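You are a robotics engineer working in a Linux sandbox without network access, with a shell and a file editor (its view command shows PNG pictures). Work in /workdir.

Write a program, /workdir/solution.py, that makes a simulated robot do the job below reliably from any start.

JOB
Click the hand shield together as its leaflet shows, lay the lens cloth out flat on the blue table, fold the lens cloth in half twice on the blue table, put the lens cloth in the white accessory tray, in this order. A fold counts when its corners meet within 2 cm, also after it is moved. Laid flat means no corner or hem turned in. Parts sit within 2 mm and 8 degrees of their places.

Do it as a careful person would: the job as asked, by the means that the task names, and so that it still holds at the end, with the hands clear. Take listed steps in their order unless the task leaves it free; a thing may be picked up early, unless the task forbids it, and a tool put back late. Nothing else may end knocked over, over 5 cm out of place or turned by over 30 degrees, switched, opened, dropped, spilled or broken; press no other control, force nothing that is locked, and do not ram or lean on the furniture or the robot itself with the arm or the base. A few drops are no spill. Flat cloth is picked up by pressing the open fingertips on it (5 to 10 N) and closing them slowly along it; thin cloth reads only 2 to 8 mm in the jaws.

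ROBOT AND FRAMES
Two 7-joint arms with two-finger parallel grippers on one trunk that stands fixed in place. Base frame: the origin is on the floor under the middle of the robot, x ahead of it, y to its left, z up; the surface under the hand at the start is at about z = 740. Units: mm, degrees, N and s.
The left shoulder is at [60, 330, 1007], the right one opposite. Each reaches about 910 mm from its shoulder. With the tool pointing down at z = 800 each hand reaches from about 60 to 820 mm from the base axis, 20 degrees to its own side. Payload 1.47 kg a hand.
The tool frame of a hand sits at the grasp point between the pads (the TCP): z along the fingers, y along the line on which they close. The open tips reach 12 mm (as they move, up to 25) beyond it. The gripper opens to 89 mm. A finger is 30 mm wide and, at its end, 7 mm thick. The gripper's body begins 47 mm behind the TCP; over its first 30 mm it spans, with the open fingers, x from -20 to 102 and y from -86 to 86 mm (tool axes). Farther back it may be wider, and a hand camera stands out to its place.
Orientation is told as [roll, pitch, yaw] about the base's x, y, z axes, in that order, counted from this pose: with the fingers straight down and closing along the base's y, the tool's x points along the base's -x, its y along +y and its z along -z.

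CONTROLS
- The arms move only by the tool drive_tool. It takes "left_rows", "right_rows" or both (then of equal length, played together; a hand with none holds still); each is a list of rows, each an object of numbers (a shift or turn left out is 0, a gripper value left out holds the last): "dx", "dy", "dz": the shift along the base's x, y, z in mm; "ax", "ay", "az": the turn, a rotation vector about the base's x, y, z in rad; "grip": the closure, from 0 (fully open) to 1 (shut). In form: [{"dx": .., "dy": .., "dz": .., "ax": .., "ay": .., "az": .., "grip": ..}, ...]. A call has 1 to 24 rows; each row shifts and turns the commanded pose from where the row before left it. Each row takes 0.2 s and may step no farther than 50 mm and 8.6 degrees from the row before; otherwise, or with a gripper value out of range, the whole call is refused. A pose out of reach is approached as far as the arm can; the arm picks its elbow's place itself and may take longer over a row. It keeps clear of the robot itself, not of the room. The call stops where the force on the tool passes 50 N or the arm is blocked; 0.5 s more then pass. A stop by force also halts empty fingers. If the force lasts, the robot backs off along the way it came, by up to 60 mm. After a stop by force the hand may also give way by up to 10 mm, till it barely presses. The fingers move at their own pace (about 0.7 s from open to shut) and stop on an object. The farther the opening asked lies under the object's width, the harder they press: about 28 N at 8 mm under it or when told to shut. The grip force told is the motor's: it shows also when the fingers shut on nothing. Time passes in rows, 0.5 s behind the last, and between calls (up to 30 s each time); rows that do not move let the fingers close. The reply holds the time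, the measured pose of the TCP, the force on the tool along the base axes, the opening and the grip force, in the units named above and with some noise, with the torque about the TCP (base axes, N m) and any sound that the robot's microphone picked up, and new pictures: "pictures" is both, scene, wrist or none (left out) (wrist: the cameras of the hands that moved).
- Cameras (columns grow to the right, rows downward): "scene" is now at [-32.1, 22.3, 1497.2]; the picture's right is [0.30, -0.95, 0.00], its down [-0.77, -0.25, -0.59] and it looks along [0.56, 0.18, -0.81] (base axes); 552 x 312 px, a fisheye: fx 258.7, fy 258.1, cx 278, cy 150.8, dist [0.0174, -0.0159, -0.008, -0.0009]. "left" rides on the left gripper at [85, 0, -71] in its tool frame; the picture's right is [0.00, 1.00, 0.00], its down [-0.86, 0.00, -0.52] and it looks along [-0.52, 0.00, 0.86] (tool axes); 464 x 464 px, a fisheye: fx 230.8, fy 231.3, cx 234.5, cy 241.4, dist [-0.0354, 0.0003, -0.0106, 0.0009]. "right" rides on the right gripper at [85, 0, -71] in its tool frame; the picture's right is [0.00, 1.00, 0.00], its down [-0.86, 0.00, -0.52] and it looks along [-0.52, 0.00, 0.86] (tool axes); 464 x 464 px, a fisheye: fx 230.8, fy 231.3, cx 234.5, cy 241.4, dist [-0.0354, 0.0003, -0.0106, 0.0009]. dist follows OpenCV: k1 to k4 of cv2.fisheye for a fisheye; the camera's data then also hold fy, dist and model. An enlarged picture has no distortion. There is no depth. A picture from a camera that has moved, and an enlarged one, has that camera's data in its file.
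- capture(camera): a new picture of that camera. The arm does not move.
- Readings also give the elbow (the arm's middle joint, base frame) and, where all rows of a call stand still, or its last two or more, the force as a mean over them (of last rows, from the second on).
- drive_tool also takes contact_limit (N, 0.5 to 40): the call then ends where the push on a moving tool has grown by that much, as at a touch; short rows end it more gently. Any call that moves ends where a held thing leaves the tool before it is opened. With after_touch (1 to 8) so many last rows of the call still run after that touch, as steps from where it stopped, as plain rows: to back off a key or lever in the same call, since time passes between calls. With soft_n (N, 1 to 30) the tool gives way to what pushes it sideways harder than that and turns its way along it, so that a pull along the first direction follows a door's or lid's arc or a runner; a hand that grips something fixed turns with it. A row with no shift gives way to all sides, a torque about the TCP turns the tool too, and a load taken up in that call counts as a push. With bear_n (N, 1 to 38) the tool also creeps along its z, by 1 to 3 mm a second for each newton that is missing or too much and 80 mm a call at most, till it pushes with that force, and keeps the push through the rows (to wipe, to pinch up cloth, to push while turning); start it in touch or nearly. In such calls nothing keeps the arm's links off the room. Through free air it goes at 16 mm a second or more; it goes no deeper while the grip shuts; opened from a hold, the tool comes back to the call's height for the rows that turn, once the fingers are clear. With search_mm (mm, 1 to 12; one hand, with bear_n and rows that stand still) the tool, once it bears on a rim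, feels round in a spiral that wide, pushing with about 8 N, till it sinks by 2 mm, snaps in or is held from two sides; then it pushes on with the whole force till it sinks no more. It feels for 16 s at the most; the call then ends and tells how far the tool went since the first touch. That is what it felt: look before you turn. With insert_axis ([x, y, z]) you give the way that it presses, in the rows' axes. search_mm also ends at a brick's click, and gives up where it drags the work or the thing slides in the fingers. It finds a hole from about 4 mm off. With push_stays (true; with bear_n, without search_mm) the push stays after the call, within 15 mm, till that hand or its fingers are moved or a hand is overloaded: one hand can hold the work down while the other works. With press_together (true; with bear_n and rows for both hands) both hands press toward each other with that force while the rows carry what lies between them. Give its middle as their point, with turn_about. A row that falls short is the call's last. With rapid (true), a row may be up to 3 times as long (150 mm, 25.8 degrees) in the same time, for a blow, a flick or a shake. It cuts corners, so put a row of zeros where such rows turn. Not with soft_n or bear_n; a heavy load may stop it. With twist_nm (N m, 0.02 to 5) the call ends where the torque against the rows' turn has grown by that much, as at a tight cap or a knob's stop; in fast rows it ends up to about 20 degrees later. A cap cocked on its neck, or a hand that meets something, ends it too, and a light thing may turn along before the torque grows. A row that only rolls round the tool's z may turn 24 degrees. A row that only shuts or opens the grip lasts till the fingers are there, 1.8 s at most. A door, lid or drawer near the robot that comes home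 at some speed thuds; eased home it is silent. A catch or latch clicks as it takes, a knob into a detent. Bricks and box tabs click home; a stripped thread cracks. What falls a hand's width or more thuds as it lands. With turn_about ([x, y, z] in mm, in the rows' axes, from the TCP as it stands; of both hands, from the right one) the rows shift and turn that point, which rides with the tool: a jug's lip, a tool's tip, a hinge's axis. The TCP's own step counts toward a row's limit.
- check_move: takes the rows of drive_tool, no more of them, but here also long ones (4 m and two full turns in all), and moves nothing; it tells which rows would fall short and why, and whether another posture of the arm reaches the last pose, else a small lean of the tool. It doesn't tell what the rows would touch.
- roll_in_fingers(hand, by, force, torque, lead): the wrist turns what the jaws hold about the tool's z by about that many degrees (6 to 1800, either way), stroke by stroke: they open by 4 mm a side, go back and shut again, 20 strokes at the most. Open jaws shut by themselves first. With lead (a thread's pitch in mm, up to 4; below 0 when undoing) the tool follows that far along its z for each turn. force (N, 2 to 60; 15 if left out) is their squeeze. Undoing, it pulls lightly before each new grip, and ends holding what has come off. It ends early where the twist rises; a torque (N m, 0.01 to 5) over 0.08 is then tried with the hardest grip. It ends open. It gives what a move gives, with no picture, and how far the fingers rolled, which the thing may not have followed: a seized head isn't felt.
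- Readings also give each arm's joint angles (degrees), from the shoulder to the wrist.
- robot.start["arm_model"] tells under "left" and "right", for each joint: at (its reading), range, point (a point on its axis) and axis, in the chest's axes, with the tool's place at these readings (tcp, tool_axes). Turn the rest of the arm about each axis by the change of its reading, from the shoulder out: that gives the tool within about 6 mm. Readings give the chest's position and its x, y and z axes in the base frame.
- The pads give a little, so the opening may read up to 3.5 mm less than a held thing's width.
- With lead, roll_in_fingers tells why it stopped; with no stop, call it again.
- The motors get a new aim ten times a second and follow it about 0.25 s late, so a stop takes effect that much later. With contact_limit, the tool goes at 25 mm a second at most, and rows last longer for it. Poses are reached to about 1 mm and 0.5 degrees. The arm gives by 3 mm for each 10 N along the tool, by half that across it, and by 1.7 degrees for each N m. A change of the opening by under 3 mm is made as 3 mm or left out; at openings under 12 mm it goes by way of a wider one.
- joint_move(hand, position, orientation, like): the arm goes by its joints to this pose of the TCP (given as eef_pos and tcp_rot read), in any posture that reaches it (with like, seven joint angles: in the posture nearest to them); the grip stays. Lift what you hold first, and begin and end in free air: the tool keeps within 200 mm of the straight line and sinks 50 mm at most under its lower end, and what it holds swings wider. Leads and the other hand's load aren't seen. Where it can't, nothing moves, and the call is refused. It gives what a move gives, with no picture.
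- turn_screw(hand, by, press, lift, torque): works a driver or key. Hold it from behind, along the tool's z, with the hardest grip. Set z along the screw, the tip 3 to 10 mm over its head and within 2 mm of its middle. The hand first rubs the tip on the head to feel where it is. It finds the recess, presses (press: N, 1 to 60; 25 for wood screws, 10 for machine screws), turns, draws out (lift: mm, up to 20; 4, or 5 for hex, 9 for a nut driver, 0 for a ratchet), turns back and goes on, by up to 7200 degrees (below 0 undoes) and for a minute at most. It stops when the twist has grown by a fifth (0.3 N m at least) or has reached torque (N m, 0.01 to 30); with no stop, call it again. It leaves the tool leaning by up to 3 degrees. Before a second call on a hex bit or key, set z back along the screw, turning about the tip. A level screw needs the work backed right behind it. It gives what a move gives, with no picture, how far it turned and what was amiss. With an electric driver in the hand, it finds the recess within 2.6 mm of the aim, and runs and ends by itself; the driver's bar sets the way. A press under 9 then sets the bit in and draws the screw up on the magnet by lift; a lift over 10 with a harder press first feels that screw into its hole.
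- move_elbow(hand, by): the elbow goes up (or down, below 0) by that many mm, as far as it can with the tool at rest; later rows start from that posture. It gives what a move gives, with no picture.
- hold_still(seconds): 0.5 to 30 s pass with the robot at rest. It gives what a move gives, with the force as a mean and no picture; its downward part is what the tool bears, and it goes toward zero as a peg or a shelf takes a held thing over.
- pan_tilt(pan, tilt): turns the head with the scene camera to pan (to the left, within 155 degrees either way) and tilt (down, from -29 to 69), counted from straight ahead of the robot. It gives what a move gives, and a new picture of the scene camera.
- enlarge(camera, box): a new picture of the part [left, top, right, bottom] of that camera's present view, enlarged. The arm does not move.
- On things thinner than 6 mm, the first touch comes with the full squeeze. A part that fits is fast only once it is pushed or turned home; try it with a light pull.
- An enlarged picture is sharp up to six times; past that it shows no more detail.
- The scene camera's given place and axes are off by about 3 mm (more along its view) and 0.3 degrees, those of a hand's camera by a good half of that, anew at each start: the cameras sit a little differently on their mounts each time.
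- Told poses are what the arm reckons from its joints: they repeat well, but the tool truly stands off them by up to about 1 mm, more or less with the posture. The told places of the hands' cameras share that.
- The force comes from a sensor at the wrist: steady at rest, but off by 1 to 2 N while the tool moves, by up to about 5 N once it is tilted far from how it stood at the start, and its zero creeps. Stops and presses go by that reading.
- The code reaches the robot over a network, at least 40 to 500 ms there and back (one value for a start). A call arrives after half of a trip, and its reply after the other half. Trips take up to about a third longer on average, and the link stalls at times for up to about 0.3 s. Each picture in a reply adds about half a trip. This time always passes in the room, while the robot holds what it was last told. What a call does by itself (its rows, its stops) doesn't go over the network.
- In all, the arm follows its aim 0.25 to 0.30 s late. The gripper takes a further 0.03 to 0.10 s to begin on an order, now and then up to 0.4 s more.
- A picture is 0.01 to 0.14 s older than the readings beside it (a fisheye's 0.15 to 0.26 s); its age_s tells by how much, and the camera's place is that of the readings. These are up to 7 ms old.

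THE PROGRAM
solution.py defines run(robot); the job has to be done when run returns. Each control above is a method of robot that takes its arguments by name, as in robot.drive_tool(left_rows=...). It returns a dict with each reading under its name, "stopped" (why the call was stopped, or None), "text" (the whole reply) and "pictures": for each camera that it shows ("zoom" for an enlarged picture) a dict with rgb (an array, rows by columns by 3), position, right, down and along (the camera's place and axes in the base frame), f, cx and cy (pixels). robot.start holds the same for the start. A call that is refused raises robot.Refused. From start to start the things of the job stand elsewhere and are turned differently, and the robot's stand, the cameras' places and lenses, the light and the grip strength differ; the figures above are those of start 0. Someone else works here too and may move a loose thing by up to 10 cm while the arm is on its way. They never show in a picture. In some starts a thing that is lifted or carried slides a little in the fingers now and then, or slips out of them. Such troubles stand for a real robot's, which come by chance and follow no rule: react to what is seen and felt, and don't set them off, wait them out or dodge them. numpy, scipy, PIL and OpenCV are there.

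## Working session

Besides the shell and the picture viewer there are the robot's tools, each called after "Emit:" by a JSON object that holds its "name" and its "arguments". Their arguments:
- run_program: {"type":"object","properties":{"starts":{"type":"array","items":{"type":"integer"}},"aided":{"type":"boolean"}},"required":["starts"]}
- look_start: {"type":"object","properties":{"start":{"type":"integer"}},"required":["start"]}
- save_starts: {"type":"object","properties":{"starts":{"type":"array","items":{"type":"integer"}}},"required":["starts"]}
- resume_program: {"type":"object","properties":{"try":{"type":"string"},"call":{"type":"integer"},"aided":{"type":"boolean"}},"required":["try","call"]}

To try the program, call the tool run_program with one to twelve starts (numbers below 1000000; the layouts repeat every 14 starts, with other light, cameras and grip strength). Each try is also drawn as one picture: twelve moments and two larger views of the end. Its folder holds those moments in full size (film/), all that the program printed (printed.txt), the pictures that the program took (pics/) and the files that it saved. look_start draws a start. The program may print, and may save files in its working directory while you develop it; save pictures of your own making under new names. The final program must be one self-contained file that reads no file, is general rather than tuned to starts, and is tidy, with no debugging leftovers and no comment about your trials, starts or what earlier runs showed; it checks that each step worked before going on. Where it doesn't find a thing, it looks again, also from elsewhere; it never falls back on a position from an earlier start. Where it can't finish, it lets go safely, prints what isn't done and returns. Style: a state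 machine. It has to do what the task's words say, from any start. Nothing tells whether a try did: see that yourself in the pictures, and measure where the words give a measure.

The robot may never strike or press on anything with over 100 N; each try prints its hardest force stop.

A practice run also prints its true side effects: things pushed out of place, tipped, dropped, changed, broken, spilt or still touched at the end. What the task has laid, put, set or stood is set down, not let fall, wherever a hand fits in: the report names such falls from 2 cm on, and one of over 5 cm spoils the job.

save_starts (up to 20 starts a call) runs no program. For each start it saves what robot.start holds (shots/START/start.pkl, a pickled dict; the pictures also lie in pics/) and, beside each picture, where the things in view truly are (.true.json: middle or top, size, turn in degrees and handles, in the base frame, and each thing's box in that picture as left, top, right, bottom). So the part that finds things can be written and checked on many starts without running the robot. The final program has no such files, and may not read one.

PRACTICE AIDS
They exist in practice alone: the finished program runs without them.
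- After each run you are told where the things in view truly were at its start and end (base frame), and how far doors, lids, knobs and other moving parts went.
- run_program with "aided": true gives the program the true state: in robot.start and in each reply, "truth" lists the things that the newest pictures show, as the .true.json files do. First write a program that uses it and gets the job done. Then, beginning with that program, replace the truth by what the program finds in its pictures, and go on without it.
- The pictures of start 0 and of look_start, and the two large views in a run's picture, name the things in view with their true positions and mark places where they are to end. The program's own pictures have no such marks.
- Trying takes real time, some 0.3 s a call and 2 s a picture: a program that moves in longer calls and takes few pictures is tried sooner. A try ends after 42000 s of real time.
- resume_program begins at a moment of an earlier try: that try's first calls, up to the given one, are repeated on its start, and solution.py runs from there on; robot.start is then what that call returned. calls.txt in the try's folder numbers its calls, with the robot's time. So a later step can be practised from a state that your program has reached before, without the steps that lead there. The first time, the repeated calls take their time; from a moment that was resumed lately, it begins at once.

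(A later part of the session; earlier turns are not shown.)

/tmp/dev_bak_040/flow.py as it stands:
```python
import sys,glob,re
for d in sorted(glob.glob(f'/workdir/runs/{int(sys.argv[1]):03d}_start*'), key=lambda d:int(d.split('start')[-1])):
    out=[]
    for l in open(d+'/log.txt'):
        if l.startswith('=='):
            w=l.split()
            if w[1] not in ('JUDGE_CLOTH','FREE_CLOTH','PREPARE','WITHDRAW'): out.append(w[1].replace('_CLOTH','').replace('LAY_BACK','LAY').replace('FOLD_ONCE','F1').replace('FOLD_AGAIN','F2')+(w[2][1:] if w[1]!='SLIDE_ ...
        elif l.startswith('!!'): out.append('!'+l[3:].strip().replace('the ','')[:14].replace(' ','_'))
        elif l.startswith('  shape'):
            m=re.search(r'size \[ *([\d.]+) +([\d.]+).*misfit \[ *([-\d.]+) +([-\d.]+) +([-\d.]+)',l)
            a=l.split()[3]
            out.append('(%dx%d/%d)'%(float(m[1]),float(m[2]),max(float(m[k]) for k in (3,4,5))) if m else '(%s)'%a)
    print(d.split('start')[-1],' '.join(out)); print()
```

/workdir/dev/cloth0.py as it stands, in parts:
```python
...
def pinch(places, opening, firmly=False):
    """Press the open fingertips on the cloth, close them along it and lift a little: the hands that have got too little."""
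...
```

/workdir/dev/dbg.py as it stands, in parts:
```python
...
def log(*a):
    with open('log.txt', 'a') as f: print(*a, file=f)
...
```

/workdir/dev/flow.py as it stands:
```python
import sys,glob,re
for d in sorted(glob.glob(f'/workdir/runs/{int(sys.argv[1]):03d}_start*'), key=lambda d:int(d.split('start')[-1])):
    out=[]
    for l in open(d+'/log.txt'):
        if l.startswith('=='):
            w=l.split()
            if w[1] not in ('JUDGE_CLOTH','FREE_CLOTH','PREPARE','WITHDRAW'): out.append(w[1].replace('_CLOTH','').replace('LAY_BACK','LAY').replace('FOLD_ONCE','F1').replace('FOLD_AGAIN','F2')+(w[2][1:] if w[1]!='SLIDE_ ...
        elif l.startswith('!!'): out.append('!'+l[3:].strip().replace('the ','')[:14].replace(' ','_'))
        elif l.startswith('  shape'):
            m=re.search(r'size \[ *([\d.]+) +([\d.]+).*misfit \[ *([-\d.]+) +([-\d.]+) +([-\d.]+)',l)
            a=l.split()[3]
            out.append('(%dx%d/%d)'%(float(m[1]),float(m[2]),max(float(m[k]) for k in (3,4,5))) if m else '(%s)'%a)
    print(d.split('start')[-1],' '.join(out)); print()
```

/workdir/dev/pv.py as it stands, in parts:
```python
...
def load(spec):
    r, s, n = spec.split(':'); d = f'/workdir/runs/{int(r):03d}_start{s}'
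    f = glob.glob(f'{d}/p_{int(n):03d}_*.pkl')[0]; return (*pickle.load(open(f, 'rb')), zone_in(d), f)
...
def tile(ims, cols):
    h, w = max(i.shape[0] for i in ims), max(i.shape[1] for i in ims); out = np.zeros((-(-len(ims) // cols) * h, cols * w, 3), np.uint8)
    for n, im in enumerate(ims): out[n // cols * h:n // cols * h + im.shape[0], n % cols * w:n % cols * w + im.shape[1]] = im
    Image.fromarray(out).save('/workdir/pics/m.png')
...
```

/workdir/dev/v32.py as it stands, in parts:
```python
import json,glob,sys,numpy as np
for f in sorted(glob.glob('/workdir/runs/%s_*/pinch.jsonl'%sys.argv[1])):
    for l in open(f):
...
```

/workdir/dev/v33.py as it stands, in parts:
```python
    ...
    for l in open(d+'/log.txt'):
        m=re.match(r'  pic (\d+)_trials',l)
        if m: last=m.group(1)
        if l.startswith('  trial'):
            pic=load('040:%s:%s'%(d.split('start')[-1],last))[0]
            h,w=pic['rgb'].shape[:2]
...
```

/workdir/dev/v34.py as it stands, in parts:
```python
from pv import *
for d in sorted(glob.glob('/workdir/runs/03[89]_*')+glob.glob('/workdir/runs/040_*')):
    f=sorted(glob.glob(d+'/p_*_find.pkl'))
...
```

```bash
cd /workdir/dev; python3 flow.py 041 | cut -c1-900; grep -h "^calib" ../runs/041_*/log.txt | paste - - | cut -c1-150
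```

```text
136 SURVEY_BOARD8 FIND_PART17 PICK_PART20 LINE_UP28 SEAT_PART46 CHECK_PART49 FIND_PART50 PICK_PART53 LINE_UP61 !part_has_slid_ CLEAR_HANDS64 SURVEY_BOARD74 FIND_PART81 PICK_PART84 LINE_UP92 !part_has_slid_ CLEAR_HANDS95 SURVEY_BOARD104 FIND_PART111 PICK_PART114 LINE_UP122 SEAT_PART134 CHECK_PART138 FIND_PART139 PICK_PART142 LINE_UP150 SEAT_PART162 CHECK_PART165 FIND_PART167 PICK_PART171 LINE_UP177 SEAT_PART191 CHECK_PART197 FIND_PART198 STAND_GRIP_UP211 SURVEY_BOARD259 FIND_PART266 PICK_PART279 LINE_UP286 SEAT_PART301 CHECK_PART307 MAKE_ROOM314 (114x198/30) SPREAD334 (148x258/70) (295x257/22) LAY434 (223x236/11) SLIDE (299x239/13) TURN486 !stopped_in_row (162x221/50) SPREAD518 !no_corner_trai (214x192/78) SPREAD565 (0.47) (0.34) SPREAD670 (0.48) (0.38) RETURN_TRAY774

137 SURVEY_BOARD7 FIND_PART17 PICK_PART20 LINE_UP27 SEAT_PART39 CHECK_PART42 FIND_PART43 PICK_PART46 LINE_UP53 !stopped_in_row CLEAR_HANDS54 SURVEY_BOARD57 FIND_PART64 PICK_PART67 LINE_UP75 !stopped_in_row CLEAR_HANDS78 SURVEY_BOARD81 FIND_PART88 PICK_PART90 LINE_UP97 !part_has_slid_ CLEAR_HANDS99 SURVEY_BOARD107 FIND_PART114 PICK_PART117 LINE_UP124 !part_has_slid_ CLEAR_HANDS126 SURVEY_BOARD134 FIND_PART141 PICK_PART143 LINE_UP150 !part_has_slid_ CLEAR_HANDS152 SURVEY_BOARD160 FIND_PART167 PICK_PART169 LINE_UP176 !part_has_slid_ CLEAR_HANDS178 SURVEY_BOARD186 FIND_PART193 PICK_PART195 LINE_UP202 !part_has_slid_ CLEAR_HANDS204 SURVEY_BOARD212 FIND_PART219 PICK_PART221 LINE_UP228 !part_has_slid_ CLEAR_HANDS231 SURVEY_BOARD239 FIND_PART246 PICK_PART248 LINE_UP256 !part_has_slid_ CLEAR_HANDS258 SURVEY_BOARD266

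138 SURVEY_BOARD8 FIND_PART18 PICK_PART21 LINE_UP31 SEAT_PART49 CHECK_PART52 FIND_PART54 PICK_PART57 LINE_UP66 !part_has_slid_ CLEAR_HANDS69 SURVEY_BOARD78 FIND_PART86 PICK_PART89 LINE_UP97 !part_has_slid_ CLEAR_HANDS100 SURVEY_BOARD110 FIND_PART117 PICK_PART120 LINE_UP128 !part_has_slid_ CLEAR_HANDS131 SURVEY_BOARD140 FIND_PART148 PICK_PART151 LINE_UP158 !part_has_slid_ CLEAR_HANDS162 SURVEY_BOARD171 FIND_PART178 PICK_PART181 LINE_UP191 !part_has_slid_ CLEAR_HANDS195 SURVEY_BOARD204 FIND_PART211 PICK_PART214 LINE_UP224 SEAT_PART239 CHECK_PART242 FIND_PART244 PICK_PART247 LINE_UP259 SEAT_PART272 CHECK_PART275 FIND_PART276 PICK_PART280 LINE_UP286 SEAT_PART300 CHECK_PART308 FIND_PART310 PICK_PART322 !black_grip_is_ CLEAR_HANDS329 SURVEY_BOARD332 FIND_PART339 PICK_PART352 LINE_UP359 SEAT_PART375 CHECK_PART383 MAKE_ROOM390 (114x174/47) SPREAD414 (101x252/48) !cloth_is_still (102x259/51) SPRE

139 SURVEY_BOARD10 FIND_PART22 PICK_PART26 LINE_UP35 SEAT_PART49 CHECK_PART53 FIND_PART55 PICK_PART60 LINE_UP68 SEAT_PART83 CHECK_PART87 FIND_PART88 PICK_PART92 LINE_UP100 !stopped_in_row CLEAR_HANDS104 SURVEY_BOARD107 FIND_PART115 PICK_PART118 LINE_UP127 SEAT_PART140 CHECK_PART144 FIND_PART145 PICK_PART150 LINE_UP156 SEAT_PART172 CHECK_PART180 FIND_PART182 !black_grip_is_ CLEAR_HANDS205 SURVEY_BOARD210 FIND_PART218 PICK_PART231 LINE_UP239 !black_grip_doe LINE_UP268 !black_grip_doe LINE_UP294 SEAT_PART309 CHECK_PART318 MAKE_ROOM325 (0.16) SPREAD354 !no_corner_trai (214x164/41) SPREAD397 (226x245/67) (241x251/14) LAY501 (179x252/10) SLIDE (295x247/10) TURN569 (233x262/31) LAY615 (216x292/27) SLIDE (293x292/30) TURN666 (272x266/17) SLIDE (282x267/18) LAY724 (206x264/25) SLIDE (295x261/26) TURN780 (284x288/5) SLIDE (288x293/8) RETURN_TRAY850

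140 SURVEY_BOARD6 FIND_PART16 PICK_PART18 LINE_UP25 SEAT_PART36 CHECK_PART40 FIND_PART41 PICK_PART44 LINE_UP51 SEAT_PART64 CHECK_PART67 FIND_PART69 PICK_PART72 LINE_UP78 !stopped_in_row CLEAR_HANDS80 SURVEY_BOARD83 FIND_PART90 PICK_PART93 LINE_UP100 SEAT_PART113 CHECK_PART115 FIND_PART116 PICK_PART120 LINE_UP126 SEAT_PART138 CHECK_PART146 FIND_PART148 STAND_GRIP_UP168 SURVEY_BOARD214 FIND_PART220 PICK_PART232 !black_grip_is_ CLEAR_HANDS238 SURVEY_BOARD241 FIND_PART248 PICK_PART259 LINE_UP270 !black_grip_doe LINE_UP297 !black_grip_doe LINE_UP323 !black_grip_doe CLEAR_HANDS349 SURVEY_BOARD358 FIND_PART365 PICK_PART377 LINE_UP384 SEAT_PART398 CHECK_PART406 MAKE_ROOM412 (115x182/38) SPREAD432 (0.30) !cloth_is_still (0.30) SPREAD502 !fingers_have_n (0.28) SPREAD515 (0.33) (255x264/7) SLIDE (251x265/6) LAY624 (208x264/6) SLIDE (295x261/8) TURN675 (293x287/21) SLIDE (289x294/12) LAY736 (208x292

141 SURVEY_BOARD7 FIND_PART16 PICK_PART20 LINE_UP27 SEAT_PART39 CHECK_PART42 FIND_PART43 PICK_PART46 LINE_UP54 SEAT_PART65 CHECK_PART68 FIND_PART69 PICK_PART73 LINE_UP79 SEAT_PART91 CHECK_PART94 FIND_PART95 PICK_PART99 LINE_UP104 SEAT_PART118 CHECK_PART125 FIND_PART126 PICK_PART138 LINE_UP144 SEAT_PART159 CHECK_PART168 MAKE_ROOM175 (115x191/25) SPREAD197 (143x209/38) !cloth_is_still (137x223/47) SPREAD259 (177x223/61) (237x260/24) SLIDE (236x262/19) LAY364 (207x277/22) SLIDE (295x270/17) TURN410 (266x273/22) SLIDE (273x290/17) LAY457 (210x265/21) SLIDE (294x271/16) TURN504 (256x283/19) LAY546 (204x289/11) SLIDE (283x285/24) LAY592 (206x263/17) SLIDE (279x270/43) SPREAD646 !more_than_one_ (210x172/54) SPREAD711 (0.40) (295x262/44) SLIDE (295x260/44) LAY804 (202x278/26) SLIDE (298x284/30) LAY851 (207x291/17) SLIDE (298x292/11) TURN906 RETURN_TRAY943

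142 SURVEY_BOARD6 FIND_PART16 PICK_PART19 LINE_UP27 SEAT_PART38 CHECK_PART41 FIND_PART42 PICK_PART45 LINE_UP52 SEAT_PART63 CHECK_PART66 FIND_PART67 PICK_PART70 LINE_UP77 SEAT_PART88 CHECK_PART91 FIND_PART92 PICK_PART96 LINE_UP101 SEAT_PART114 CHECK_PART120 FIND_PART122 PICK_PART133 LINE_UP139 !stopped_in_row CLEAR_HANDS142 SURVEY_BOARD145 FIND_PART151 PICK_PART163 LINE_UP175 !black_grip_doe LINE_UP198 SEAT_PART210 CHECK_PART217 MAKE_ROOM224 !tray_is_not_in MAKE_ROOM233 !tray_is_not_in MAKE_ROOM239 !tray_is_not_in RETURN_TRAY245

143 SURVEY_BOARD6 FIND_PART16 PICK_PART19 LINE_UP28 SEAT_PART42 CHECK_PART44 FIND_PART46 PICK_PART49 LINE_UP55 !part_has_slid_ CLEAR_HANDS58 SURVEY_BOARD66 FIND_PART73 PICK_PART76 LINE_UP83 !part_has_slid_ CLEAR_HANDS86 SURVEY_BOARD94 FIND_PART101 PICK_PART104 LINE_UP112 SEAT_PART125 CHECK_PART128 FIND_PART129 PICK_PART132 LINE_UP139 !stopped_in_row CLEAR_HANDS144 SURVEY_BOARD146 FIND_PART153 PICK_PART157 LINE_UP163 !stopped_in_row CLEAR_HANDS166 SURVEY_BOARD169 FIND_PART176 PICK_PART179 LINE_UP184 SEAT_PART195 !yellow_retaine LINE_UP206 !part_has_slid_ CLEAR_HANDS209 SURVEY_BOARD216 FIND_PART223 PICK_PART226 LINE_UP232 SEAT_PART243 !yellow_retaine CLEAR_HANDS245 SURVEY_BOARD247 FIND_PART254 PICK_PART266 !fingers_came_d CLEAR_HANDS271 SURVEY_BOARD273 FIND_PART280 PICK_PART294 LINE_UP300 SEAT_PART314 CHECK_PART321 MAKE_ROOM328 (0.28) SPREAD347 !more_than_one_ (213x122/46) SPREAD395 (186x2

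144 SURVEY_BOARD8 FIND_PART19 PICK_PART23 LINE_UP32 SEAT_PART45 CHECK_PART48 FIND_PART50 PICK_PART53 LINE_UP61 !part_has_slid_ CLEAR_HANDS64 SURVEY_BOARD74 FIND_PART81 PICK_PART84 LINE_UP96 SEAT_PART112 CHECK_PART115 FIND_PART116 PICK_PART120 LINE_UP127 SEAT_PART140 CHECK_PART144 FIND_PART145 PICK_PART149 LINE_UP156 SEAT_PART170 CHECK_PART179 FIND_PART181 PICK_PART193 LINE_UP200 SEAT_PART216 CHECK_PART225 MAKE_ROOM232 (92x190/25) SPREAD256 !more_than_one_ (234x112/40) SPREAD319 (206x250/57) (256x292/8) SLIDE (257x291/10) LAY429 (211x290/6) SLIDE (298x290/5) F1477 (298x148/9) F2515 (150x153/13) STOW570 !fingers_have_n (155x161/15) SPREAD589 !no_corner_trai (262x133/45) SPREAD627 !fingers_have_n (254x134/47) SPREAD644 (147x252/66) (284x248/22) LAY738 (214x277/16) SLIDE (296x268/17) TURN789 (259x264/29) SLIDE (267x261/25) LAY836 (179x262/14) SLIDE (268x260/12) TURN883 (257x252/20) SLIDE RET

145 SURVEY_BOARD8 FIND_PART19 PICK_PART22 LINE_UP30 !stopped_in_row CLEAR_HANDS36 SURVEY_BOARD38 FIND_PART46 PICK_PART49 LINE_UP57 SEAT_PART72 CHECK_PART75 FIND_PART77 PICK_PART80 LINE_UP88 !stopped_in_row CLEAR_HANDS92 SURVEY_BOARD95 FIND_PART102 PICK_PART105 LINE_UP116 SEAT_PART129 CHECK_PART132 FIND_PART133 PICK_PART137 LINE_UP144 SEAT_PART158 CHECK_PART166 FIND_PART168 PICK_PART180 LINE_UP188 SEAT_PART203 CHECK_PART213 MAKE_ROOM220 (0.19) SPREAD246 (185x240/78) (264x287/12) SLIDE (262x290/11) LAY364 (210x291/14) SLIDE (297x289/8) F1420 (300x148/6) F2455 (0.34) !quarters_do_no (0.34) SPREAD502 !no_corner_trai (216x116/35) SPREAD546 !more_than_one_ (229x162/68) SPREAD604 (0.37) (265x261/16) LAY698 (213x263/12) SLIDE (298x261/15) TURN756 (281x286/11) SLIDE (289x293/17) LAY820 (220x291/6) SLIDE (297x290/7) F1870 (295x148/13) F2905 (174x167/31) !quarters_do_no RETURN_TRAY948

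146 SURVEY_BOARD6 FIND_PART15 PICK_PART18 LINE_UP27 SEAT_PART41 CHECK_PART44 FIND_PART45 PICK_PART48 LINE_UP54 !stopped_in_row CLEAR_HANDS59 SURVEY_BOARD62 FIND_PART68 PICK_PART71 LINE_UP77 !clear_cover_gl CLEAR_HANDS83 !stopped_in_row CLEAR_HANDS85 SURVEY_BOARD88 FIND_PART94 PICK_PART96 LINE_UP103 SEAT_PART114 CHECK_PART116 FIND_PART118 PICK_PART121 LINE_UP126 SEAT_PART139 CHECK_PART147 FIND_PART148 PICK_PART160 LINE_UP166 SEAT_PART180 CHECK_PART187 MAKE_ROOM194 (80x175/27) SPREAD212 !no_corner_trai (232x95/26) SPREAD250 (213x260/93) (252x292/10) SLIDE (252x291/11) LAY356 (213x290/5) SLIDE (296x289/8) F1398 (296x146/8) F2432 (163x183/38) !quarters_do_no (162x184/38) SPREAD478 (138x269/28) (263x222/35) LAY573 (219x221/7) SLIDE (294x220/7) TURN621 (268x289/24) SLIDE (273x292/20) LAY666 (202x288/7) SLIDE (296x290/8) F1709 (302x146/7) F2744 (153x151/8) STOW791 RETURN_TRAY824

147 SURVEY_BOARD10 FIND_PART22 PICK_PART28 LINE_UP38 SEAT_PART56 CHECK_PART59 FIND_PART61 PICK_PART65 LINE_UP73 SEAT_PART88 CHECK_PART91 FIND_PART93 PICK_PART97 LINE_UP106 SEAT_PART120 CHECK_PART124 FIND_PART125 PICK_PART130 LINE_UP137 SEAT_PART152 CHECK_PART163 FIND_PART164 PICK_PART178 LINE_UP185 SEAT_PART203 CHECK_PART212 MAKE_ROOM219 (0.17) SPREAD247 (0.39) (266x248/20) LAY353 (210x248/7) SLIDE (297x248/4) TURN408 (290x289/16) LAY460 (225x290/7) SLIDE (296x288/8) F1508 (296x147/4) F2550 (151x154/10) STOW608 !stopped_in_row (154x151/9) SPREAD635 (0.28) !cloth_is_still (0.28) SPREAD708 !more_than_one_ (228x149/35) RETURN_TRAY763

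calib left [ 0.4  3.4 -4.4] [1.   1.03 1.06]	calib right [-0.2  0.4 -0.8] [1.12 1.05 1.  ]
calib left [-1.8  0.7  1.3] [1.06 1.   1.01]	calib right [ 0.3 -1.  -2.3] [1.03 1.   1.05]
calib left [ 0.4 -0.5 -3.9] [1.   1.03 1.07]	calib right [-0.9 -0.5 -2.7] [1.   1.02 1.08]
calib left [-1.4  1.4 -1.9] [1.   1.   1.05]	calib right [-0.9 -1.3  1. ] [1.   1.05 1.18]
calib left [ 2.  -0.5 -2.9] [1.04 1.   1.  ]	calib right [-0.1  2.1 -1.1] [1. 1. 1.]
calib left [0.9 0.6 0.3] [1.11 1.05 1.  ]	calib right [0.6 1.  0.6] [1.02 1.   1.  ]
calib left [ 0.2 -1.2  1.2] [1.03 1.   1.01]	calib right [-0.9 -1.5 -0.3] [1.09 1.02 1.  ]
calib left [ 0.6  2.  -0.8] [1.01 1.   1.01]	calib right [-1.   0.8  0.5] [1.01 1.   1.  ]
calib left [-0.9 -1.3  0.4] [1.07 1.02 1.  ]	calib right [-0.1  0.1 -1.7] [1.02 1.01 1.  ]
calib left [-0.3  0.3  0.6] [1.08 1.03 1.  ]	calib right [-0.5 -0.7 -2.5] [1.06 1.02 1.  ]
calib left [ 0.9  0.1 -1.5] [1.   1.03 1.12]	calib right [-3.8 -1.3  2.9] [1.   1.06 1.17]
calib left [-0.7 -0.5  1.8] [1.01 1.   1.  ]	calib right [-2.  -0.9 -0.7] [1.05 1.   1.  ]
```

```bash
cd /workdir/runs && for d in 041_start*; do grep -H "^  K " $d/log.txt | sed 's/041_start//; s/\/log.txt:  K//; s/, /,/g' | cut -c1-190; done; python3 - <<'E'
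import glob,re
n=0;w=0;out=[]
for d in sorted(glob.glob('041_start*')):
    L=[l.rstrip() for l in open(d+'/log.txt') if l.startswith(('  shut','  pinch'))]
    for a,b,c in zip(L,L[1:],L[2:]):
        if 'shut' in a and 'shut' in b: out.append(a[7:]+' > '+b[7:])
print(len(out)); print('\n'.join(out[:24]))
E
```

```text
144 flat [[17,34,1],[14,323,5],[311,42,16],[306,330,3]] all 414 {}
144 strip [[-4,172,2],[290,212,5],[-5,174,1],[289,207,1]] all 297 {'ok': True}
144 lifted [[18,177,3],[260,216,6],[19,178,2],[261,210,1]] all 245 {'w': [2.0,3.3],'g': [3.8,27.6]}
144 hung [[-24,163,-56],[-6,174,-56],[-18,169,-59],[-17,164,-61]] all 21 {'w': [2.0,3.3]}
144 packet [[49,172,3],[55,173,1],[50,175,2],[51,166,1]] all 9 {'ok': True}
144 stowed [[57,173,3],[58,174,1],[53,176,2],[53,166,1]] all 10 {'how': (19,32),'ok': False}
145 flat [[16,38,5],[16,325,9],[309,31,7],[308,325,1]] all 415 {}
145 strip [[-2,174,9],[288,210,8],[-11,173,1],[283,207,2]] all 301 {'ok': True}
145 lifted [[28,185,7],[255,218,9],[18,186,1],[271,203,2]] all 254 {'w': [2.1,2.1],'g': [4.8,28.6]}
145 hung [[-28,181,-38],[-5,187,-42],[-64,38,-114],[-25,7,-112]] all 194 {'w': [2.1,2.1]}
145 packet [[65,180,7],[66,186,1],[-15,26,0],[-1,3,1]] all 195 {'ok': False}
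145 flat [[14,43,1],[19,328,1],[305,34,1],[311,330,7]] all 413 {}
145 strip [[0,172,1],[286,209,2],[-5,169,1],[289,210,1]] all 297 {'ok': True}
145 lifted [[22,174,1],[267,201,1],[16,167,2],[280,196,1]] all 266 {'w': [2.7,2.4],'g': [3.3,3.8]}
145 hung [[-37,166,-50],[-18,158,-58],[-39,53,-107],[-18,141,-75]] all 127 {'w': [2.7,2.4]}
145 packet [[60,179,4],[58,169,9],[-4,76,5],[37,149,12]] all 121 {'ok': False}
146 flat [[15,38,1],[10,321,1],[308,36,1],[304,328,3]] all 412 {}
146 strip [[-4,174,2],[285,215,1],[-11,168,2],[281,212,1]] all 300 {'ok': True}
146 lifted [[17,173,2],[257,216,1],[11,168,2],[269,207,1]] all 261 {'w': [1.8,2.1],'g': [28.2,27.8]}
146 hung [[-24,160,-53],[-22,164,-54],[-34,98,-92],[-30,-2,-101]] all 173 {'w': [1.8,2.1]}
146 packet [[50,170,3],[58,179,5],[15,120,1],[-5,2,15]] all 188 {'ok': False}
146 flat [[15,34,1],[14,323,7],[308,29,8],[302,322,9]] all 416 {}
146 strip [[-8,170,1],[283,212,5],[-18,160,0],[274,209,1]] all 305 {'ok': True}
146 lifted [[21,179,1],[245,219,7],[6,170,1],[251,212,1]] all 249 {'w': [1.8,3.5],'g': [28.2,8.9]}
146 hung [[-23,174,-42],[-15,177,-53],[-25,168,-62],[-23,160,-61]] all 24 {'w': [1.8,3.5]}
146 packet [[62,181,2],[49,171,1],[44,171,1],[46,161,2]] all 26 {'ok': True}
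146 stowed [[203,453,8],[222,460,5],[222,460,8],[223,467,7]] all 24 {'how': (27,46),'ok': True}
147 flat [[27,17,16],[3,303,7],[311,37,6],[295,325,2]] all 409 {}
147 strip [[8,174,18],[295,209,5],[3,167,1],[293,196,1]] all 295 {'ok': True}
147 lifted [[33,178,19],[270,209,7],[27,172,1],[271,197,1]] all 246 {'w': [3.2,3.2],'g': [4.0,28.1]}
147 hung [[-38,163,-49],[-5,168,-59],[-23,159,-59],[-12,160,-60]] all 35 {'w': [3.2,3.2]}
147 packet [[60,169,24],[61,178,1],[55,169,4],[55,170,3]] all 25 {'ok': True}
147 stowed [[163,85,23],[137,89,1],[157,78,5],[144,81,5]] all 34 {'how': (19,32),'ok': False}
52
5.9s r=3.1/3 > 1.2s r=3.1/3
6.0s r=2.8/28 l=4.5/6 > 1.3s l=4.5/6
5.9s r=2.4/28 l=4.9/6 > 1.2s l=4.9/6
5.9s l=4.9/4 > 1.1s l=4.9/5
6.0s l=3.5/4 > 1.1s l=3.5/4
6.0s l=5.2/5 > 1.2s l=5.2/4
6.0s r=2.3/4 > 1.2s r=2.3/4
6.1s r=2.1/4 l=5.2/4 > 1.1s r=2.1/5 l=5.2/4
6.0s l=4.7/4 > 1.1s l=4.7/3
6.0s r=4.7/4 l=2.1/5 > 1.1s r=4.7/4 l=2.1/5
6.0s r=2.6/3 > 1.3s r=2.6/4
6.2s r=3.3/3 l=0.0/23 > 1.2s r=3.3/4
6.1s r=3.6/4 l=5.0/5 > 1.3s r=3.6/3 l=5.0/5
6.1s r=5.3/6 l=5.6/6 > 1.4s r=5.3/6
6.2s r=4.3/4 l=4.0/4 > 1.2s r=4.3/4 l=4.0/4
5.8s l=4.0/4 > 1.0s l=4.0/4
5.8s r=4.0/3 > 1.0s r=4.0/3
5.8s l=2.4/6 > 1.0s l=2.4/6
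5.8s r=4.8/3 l=3.6/7 > 1.0s r=4.8/4
5.8s r=1.6/0 l=2.4/28 > 1.0s r=1.6/1
5.7s r=2.4/3 l=1.6/24 > 1.1s r=2.4/3
5.8s l=3.2/3 > 1.1s l=3.2/3
5.9s r=4.0/3 > 1.0s r=4.0/3
5.9s r=4.9/7 l=4.3/5 > 1.0s l=4.3/6
```

```bash
cd /workdir/dev && cat e23.py | head -70; python3 - <<'E'
import json,glob
T=[json.loads(l) for f in sorted(glob.glob('/workdir/runs/039_*/pinch.jsonl')) for l in open(f)]
print(len(T)); print({k:(v if not isinstance(v,list) else len(v)) for k,v in T[0].items()})
E
```

```text
CAP = 600
import json, random
def true_corners(rig):
    t = truth(rig.last, 'lens cloth')
    if not t: return None
    k = np.array(t['own_corners'], float); c = k[:, :2].mean(0)
    return np.array([k[np.argmax((k[:, :2] - c) @ heading(a))] for a in (-135, 135, 45, -45)])
class ClothOnly(Job):
    def next_part(self): return State.MAKE_ROOM
    def survey_board(self):
        self.shield.survey(); return State.MAKE_ROOM
    def fold_once(self):
        self.passes = []; rig = self.rig; R, L = rig.right, rig.left
        rnd = random.Random(os.getcwd() + str(rig.last['t']))
        first = True
        while rig.last['t'] < CAP:
            rig.drive({L: STILL[:1]}); K = true_corners(rig)
            sides = [length(K[0] - K[3]), length(K[1] - K[2])]
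            log('  flat?', np.round(sides), np.round([length(K[0] - K[1]), length(K[3] - K[2])]))
            if not first and min(sides) < 284: break
            a, b = (K[0] + K[3])[:2] / 2, (K[1] + K[2])[:2] / 2
            if not first and (not reaches(R, a + [0, 20]) or K[:, 0].min() < self.cloth.zone(5, 0)[0] or K[:, 1].min() < self.cloth.zone(0, 8)[1]): break
            line, way = unit(b - a), bearing(b - a); fwd = across(line)
            force = rnd.choice([4, 8, 8, 16]); P = {}; places = {}
            for arm, base, sgn in ((R, a, 1), (L, b, -1)):
                p = P[arm] = dict(hand=arm.name, force=force, opening=rnd.choice([30, 35, 40, 45, 50, 58, 68]), roll=round(rnd.uniform(-1.3, 1.3), 2), delta=round(rnd.uniform(-9, 9), 1),
                         lean=30 if arm is R else rnd.choice([-12, -12, -25, 0.01, 8]), inset=rnd.choice([7, 14, 25]))
                place = footing(arm, base + p['delta'] * fwd + sgn * p['inset'] * line, way + 180, p['lean'])
                p['lean'] = round(float(place[4:] @ line), 1)
                place[4:] += p['roll'] * fwd; places[arm] = place
            if first: follow({arm: [shifted(pl, dz=110)] for arm, pl in places.items()})
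            first = False
            rig.drive({arm: arm.rows(opening=P[arm]['opening']) for arm in P})
            follow({arm: [poised(pl, P[arm]['opening'], 14), poised(pl, P[arm]['opening'])] for arm, pl in places.items()})
            rig.drive({arm: [{}, {}, {}] for arm in P})
            for arm, p in P.items(): p['F0'], p['T0'] = arm.force.tolist(), arm.torque.tolist()
            press([R, L], force, 4 * [{}])
            for arm, p in P.items(): p['F1'], p['T1'], p['pos1'], p['w1'] = arm.force.tolist(), arm.torque.tolist(), (arm.position + 24 * arm.axes[:, 2]).tolist(), arm.opening
            K1 = true_corners(rig); t0 = rig.last['t']
            with suppress(Slip):
                rig.drive({arm: [{"grip": 1.0}, {}] for arm in P})
                for arm, p in P.items(): p['w2'], p['F2'], p['T2'], p['dt'] = arm.opening, arm.force.tolist(), arm.torque.tolist(), rig.last['t'] - t0
                K2 = true_corners(rig)
                rig.drive({arm: arm.rows(arm.aim + 16 * UP, count=2) for arm in P})
            for arm in P: arm.sync()
            K3 = true_corners(rig)
            for arm, p in P.items(): p['w3'], p['g3'], p['pos3'] = arm.opening, arm.reading('grasp_force'), (arm.position + 24.7 * arm.axes[:, 2]).tolist()
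            rig.drive({arm: arm.rows(arm.aim - 7 * UP, count=1) for arm in P})
            press([R, L], 8)
            extra = rnd.choice([6, 20])
            rig.drive({arm: [{'grip': grip_for(min(P[arm]['opening'] + extra, 86))}, {}] for arm in P}, bear_n=8, insert_axis=[0, 0, -1])
            rig.drive({arm: arm.rows(arm.aim + 20 * UP) for arm in P})
            K4 = true_corners(rig)
            for arm, p in P.items():
                p.update(K=K.tolist(), K1=K1.tolist(), K2=K2.tolist(), K3=K3.tolist(), K4=K4.tolist(), way=way, extra=extra, t=t0)
                with open('pinch.jsonl', 'a') as f: print(json.dumps(p), file=f)
        rig.drive({arm: arm.rows(arm.aim + 60 * UP) for arm in rig.arms}); self.cloth.clear_right()
        return State.JUDGE_CLOTH
def run(robot):
    global PATIENCE
    PATIENCE = CAP - 40
    ClothOnly(robot).run()
60
{'hand': 'right', 'force': 4, 'opening': 68, 'roll': -1.2, 'delta': 4.6, 'lean': 47.0, 'inset': 25, 'F0': 3, 'T0': 3, 'F1': 3, 'T1': 3, 'pos1': 3, 'w1': 68.2, 'w2': 3.8, 'F2': 3, 'T2': 3, 'dt': 5.900000000000006, 'w3': 2.1, 'g3': 27.8, 'pos3': 3, 'K': 4, 'K1': 4, 'K2': 4, 'K3': 4, 'K4': 4, 'way': 92.991830745969, 'extra': 6, 't': 210.5}
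```

```bash
cd /workdir/runs && for d in 038_start*; do grep -v '^t[0-9]' $d/log.txt | awk -v d=$d '/^== FOLD_AGAIN/{print d, $0; print last; p=1} /^  pic .*cloth/{last=$0} p&&/pinch|ct hang|hems|rub|^!!/{print} p&&/survey cloth/{print; p=0}' | sed 's/  pic [0-9]*_[a-z_]*//; s/ pairs.*all/ all/; s/open [0-9.]*//' | cut -c1-130; done; cd ../dev; cat > v42.py <<'E'
import sys,glob,json
from pv import *
ims=[]
for d in sorted(glob.glob('/workdir/runs/%s_*'%sys.argv[1])):
    try: T=[json.loads(l) for l in open(d+'/fold.jsonl')]
    except: continue
    for r in T:
        if r['tag']=='lifted':
            pic=load('%s:%s:%s'%(sys.argv[1],d.split('start')[-1],r['pic']))[0]; h,w=pic['rgb'].shape[:2]
            im=cv2.resize(pic['rgb'][int(.3*h):int(.98*h),int(.1*w):int(.9*w)],(480,400),interpolation=cv2.INTER_AREA)
            cv2.putText(im,d[-3:]+' %s'%r['w'],(3,14),0,0.5,(0,0,0),1); ims.append(im)
tile(ims,3)
E
python3 v42.py 041
```

```text
038_start100 == FOLD_AGAIN t444
 cloth [[-10,158,6],[280,192,16],[294,185,5],[-2,160,1]] top 21  all 305
  hems [140.9 178.4] 0.0
  rub [144. 155.] [ 1. -7.] 0
  hems [141.5 174.4] 0.0
  rub [145. 151.] [ 1. -7.] 0
  hems [142.  170.4] 0.0
  rub [145. 147.] [ 1. -7.] 0
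  hems [142.3 168.4] 3.0
  pinch 48 r[156  72]=1.6 l[145 151]=10.9
  ct hang cloth [[-27,157,-55],[-8,153,-38],[44,48,3],[-8,35,4]] top 87  all 142
 cloth [[50,163,6],[70,170,1],[36,42,5],[11,-38,5]] top 46  all 216
038_start101 == FOLD_AGAIN t273
 cloth [[311,161,5],[16,150,2],[-2,145,8],[289,188,1]] top 24  all 313
  hems [151.4 171.4] 0.0
  rub [154. 148.] [ 1. -7.] 0
  hems [151.8 168.1] 0.0
  rub [155. 145.] [ 1. -7.] 0
  hems [152.  166.6] 0.0
  rub [155. 143.] [ 1. -7.] 0
  hems [152.1 165.4] 0.0
  pinch 48 r[163  69]=1.6 l[154 148]=10.8
  ct hang cloth [[-34,-34,-130],[-67,28,-113],[-27,161,-52],[-22,150,-41]] top 86  all 210
 cloth [[-14,-59,1],[-12,27,6],[52,163,5],[69,155,1]] top 31  all 231
038_start101 == FOLD_AGAIN t524
 cloth [[-10,138,1],[272,200,1],[296,187,4],[0,161,1]] top 16  all 309
  hems [141.6 179. ] 7.2
  pinch 48 r[154  71]=1.9 l[144 161]=2.4
  ct hang cloth [[-23,148,-61],[-19,156,-59],[-13,141,-81],[-22,159,-54]] top 82  all 33
 cloth [[49,161,4],[51,166,1],[30,152,5],[58,170,5]] top 27  all 33
038_start102 == FOLD_AGAIN t261
 cloth [[300,166,2],[287,199,7],[-4,159,1],[11,142,11]] top 18  all 304
  hems [144.  183.6] 0.0
  rub [147. 160.] [ 1. -7.] 0
  hems [144.2 182.1] 0.0
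  rub [147. 159.] [ 1. -7.] 0
  hems [144.2 182. ] 19.8
  rub [148. 142.] [-1. 13.] 0
  hems [142.9 194.5] 0.0
  pinch 48 r[156  69]=2.8 l[145 177]=2.8
  ct hang cloth [[-10,139,-54],[-10,169,-54],[-15,171,-57],[-26,157,-36]] top 90  all 32
 cloth [[60,147,1],[58,174,1],[54,178,1],[69,164,15]] top 24  all 31
038_start104 == FOLD_AGAIN t315
 cloth [[0,157,4],[288,183,5],[295,185,4],[2,163,8]] top 24  all 296
  hems [144.5 172.7] 2.0
  rub [147. 149.] [ 1. -5.] 0
  hems [144.7 171.1] 2.0
  rub [147. 148.] [ 1. -5.] 0
  hems [144.8 169.8] 2.0
  rub [148. 146.] [ 1. -5.] 0
  hems [145.  168.4] 2.0
  pinch 48 r[157  69]=2.0 l[147 151]=9.9
  ct hang cloth [[-44,13,-110],[14,39,12],[-11,139,-56],[-26,151,-44]] top 87  all 154
 cloth [[-14,42,0],[55,10,2],[58,152,7],[67,164,4]] top 38  all 154
038_start106 == FOLD_AGAIN t222
 cloth [[301,185,11],[6,177,1],[2,146,4],[288,186,4]] top 15  all 301
  hems [149.5 184.4] 19.8
  rub [152. 144.] [-1. 13.] 0
  hems [148.7 196. ] 19.6
  rub [151. 156.] [-1. 13.] 0
  hems [147.9 207.1] 19.8
  rub [151. 167.] [-1. 13.] 0
  hems [147.  219.7] 19.8
  pinch 48 r[157  70]=0.0 l[148 202]=2.9
!! the fingers have not caught the cloth
 cloth [[297,225,5],[192,263,1],[168,239,4],[281,225,1]] top 48  all 129
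038_start108 == FOLD_AGAIN t216
 cloth [[294,183,6],[1,147,1],[-4,142,1],[287,183,13]] top 25  all 300
  hems [145.5 169.7] 6.2
  pinch 48 r[156  69]=3.1 l[147 152]=2.5
  ct hang cloth [[-14,147,-62],[-16,153,-58],[-20,154,-51],[-6,141,-50]] top 89  all 19
 cloth [[47,146,1],[47,153,1],[50,155,3],[59,143,1]] top 31  all 15
```

View /workdir/pics/m.png

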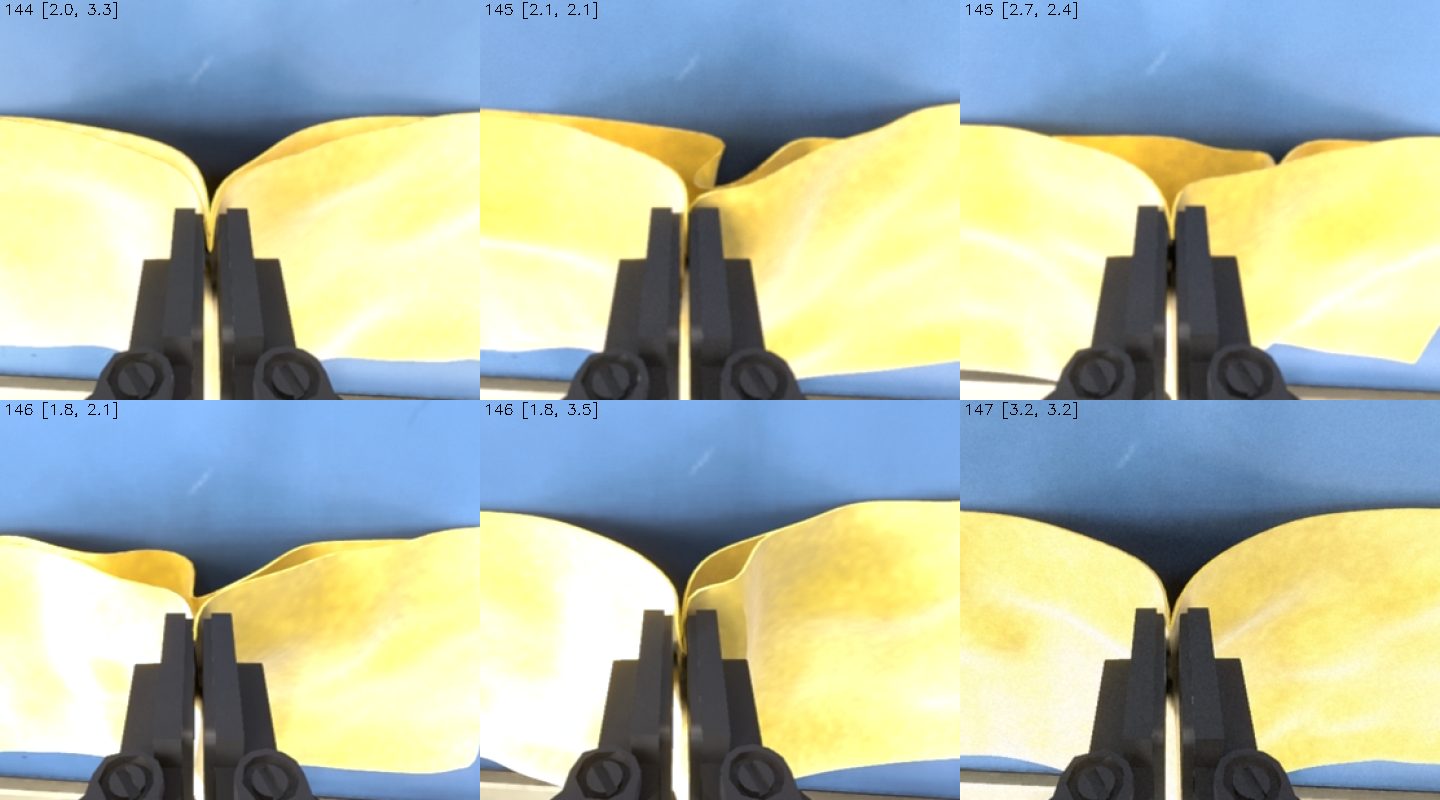

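```bash
cd /workdir/dev && cat > v43.py <<'E'
import sys,glob,re,json
from pv import *
ims=[]
for d in sorted(glob.glob('/workdir/runs/040_*')):
    try: T=[json.loads(l) for l in open(d+'/pinch.jsonl')]
    except: continue
    last=None;n=0
    for l in open(d+'/log.txt'):
        m=re.match(r'  pic (\d+)_trials',l)
        if m: last=m.group(1)
        if l.startswith('  trial'):
            p=T[n]; n+=1
            if p['method'] not in ('tent','sim'): continue
            pic=load('040:%s:%s'%(d.split('start')[-1],last))[0]
            h,w=pic['rgb'].shape[:2]
            im=cv2.resize(pic['rgb'][int(.4*h):int(.95*h),int(.15*w):int(.95*w)],(320,220),interpolation=cv2.INTER_AREA)
            cv2.putText(im,'%s c%d %s w%s'%(d[-3:],p['cells'],p['method'],p['w3']),(3,14),0,0.5,(0,0,0),1)
            cv2.putText(im,'in%d lean%d lift%d op%d'%(p['inset'],p['lean'],p['lift'],p['opening']),(3,30),0,0.5,(0,0,0),1); ims.append((p['method'],p['inset'],im))
tile([i[2] for i in sorted(ims,key=lambda i:i[:2])],5)
E
python3 v43.py
```

```text
(no output)
```

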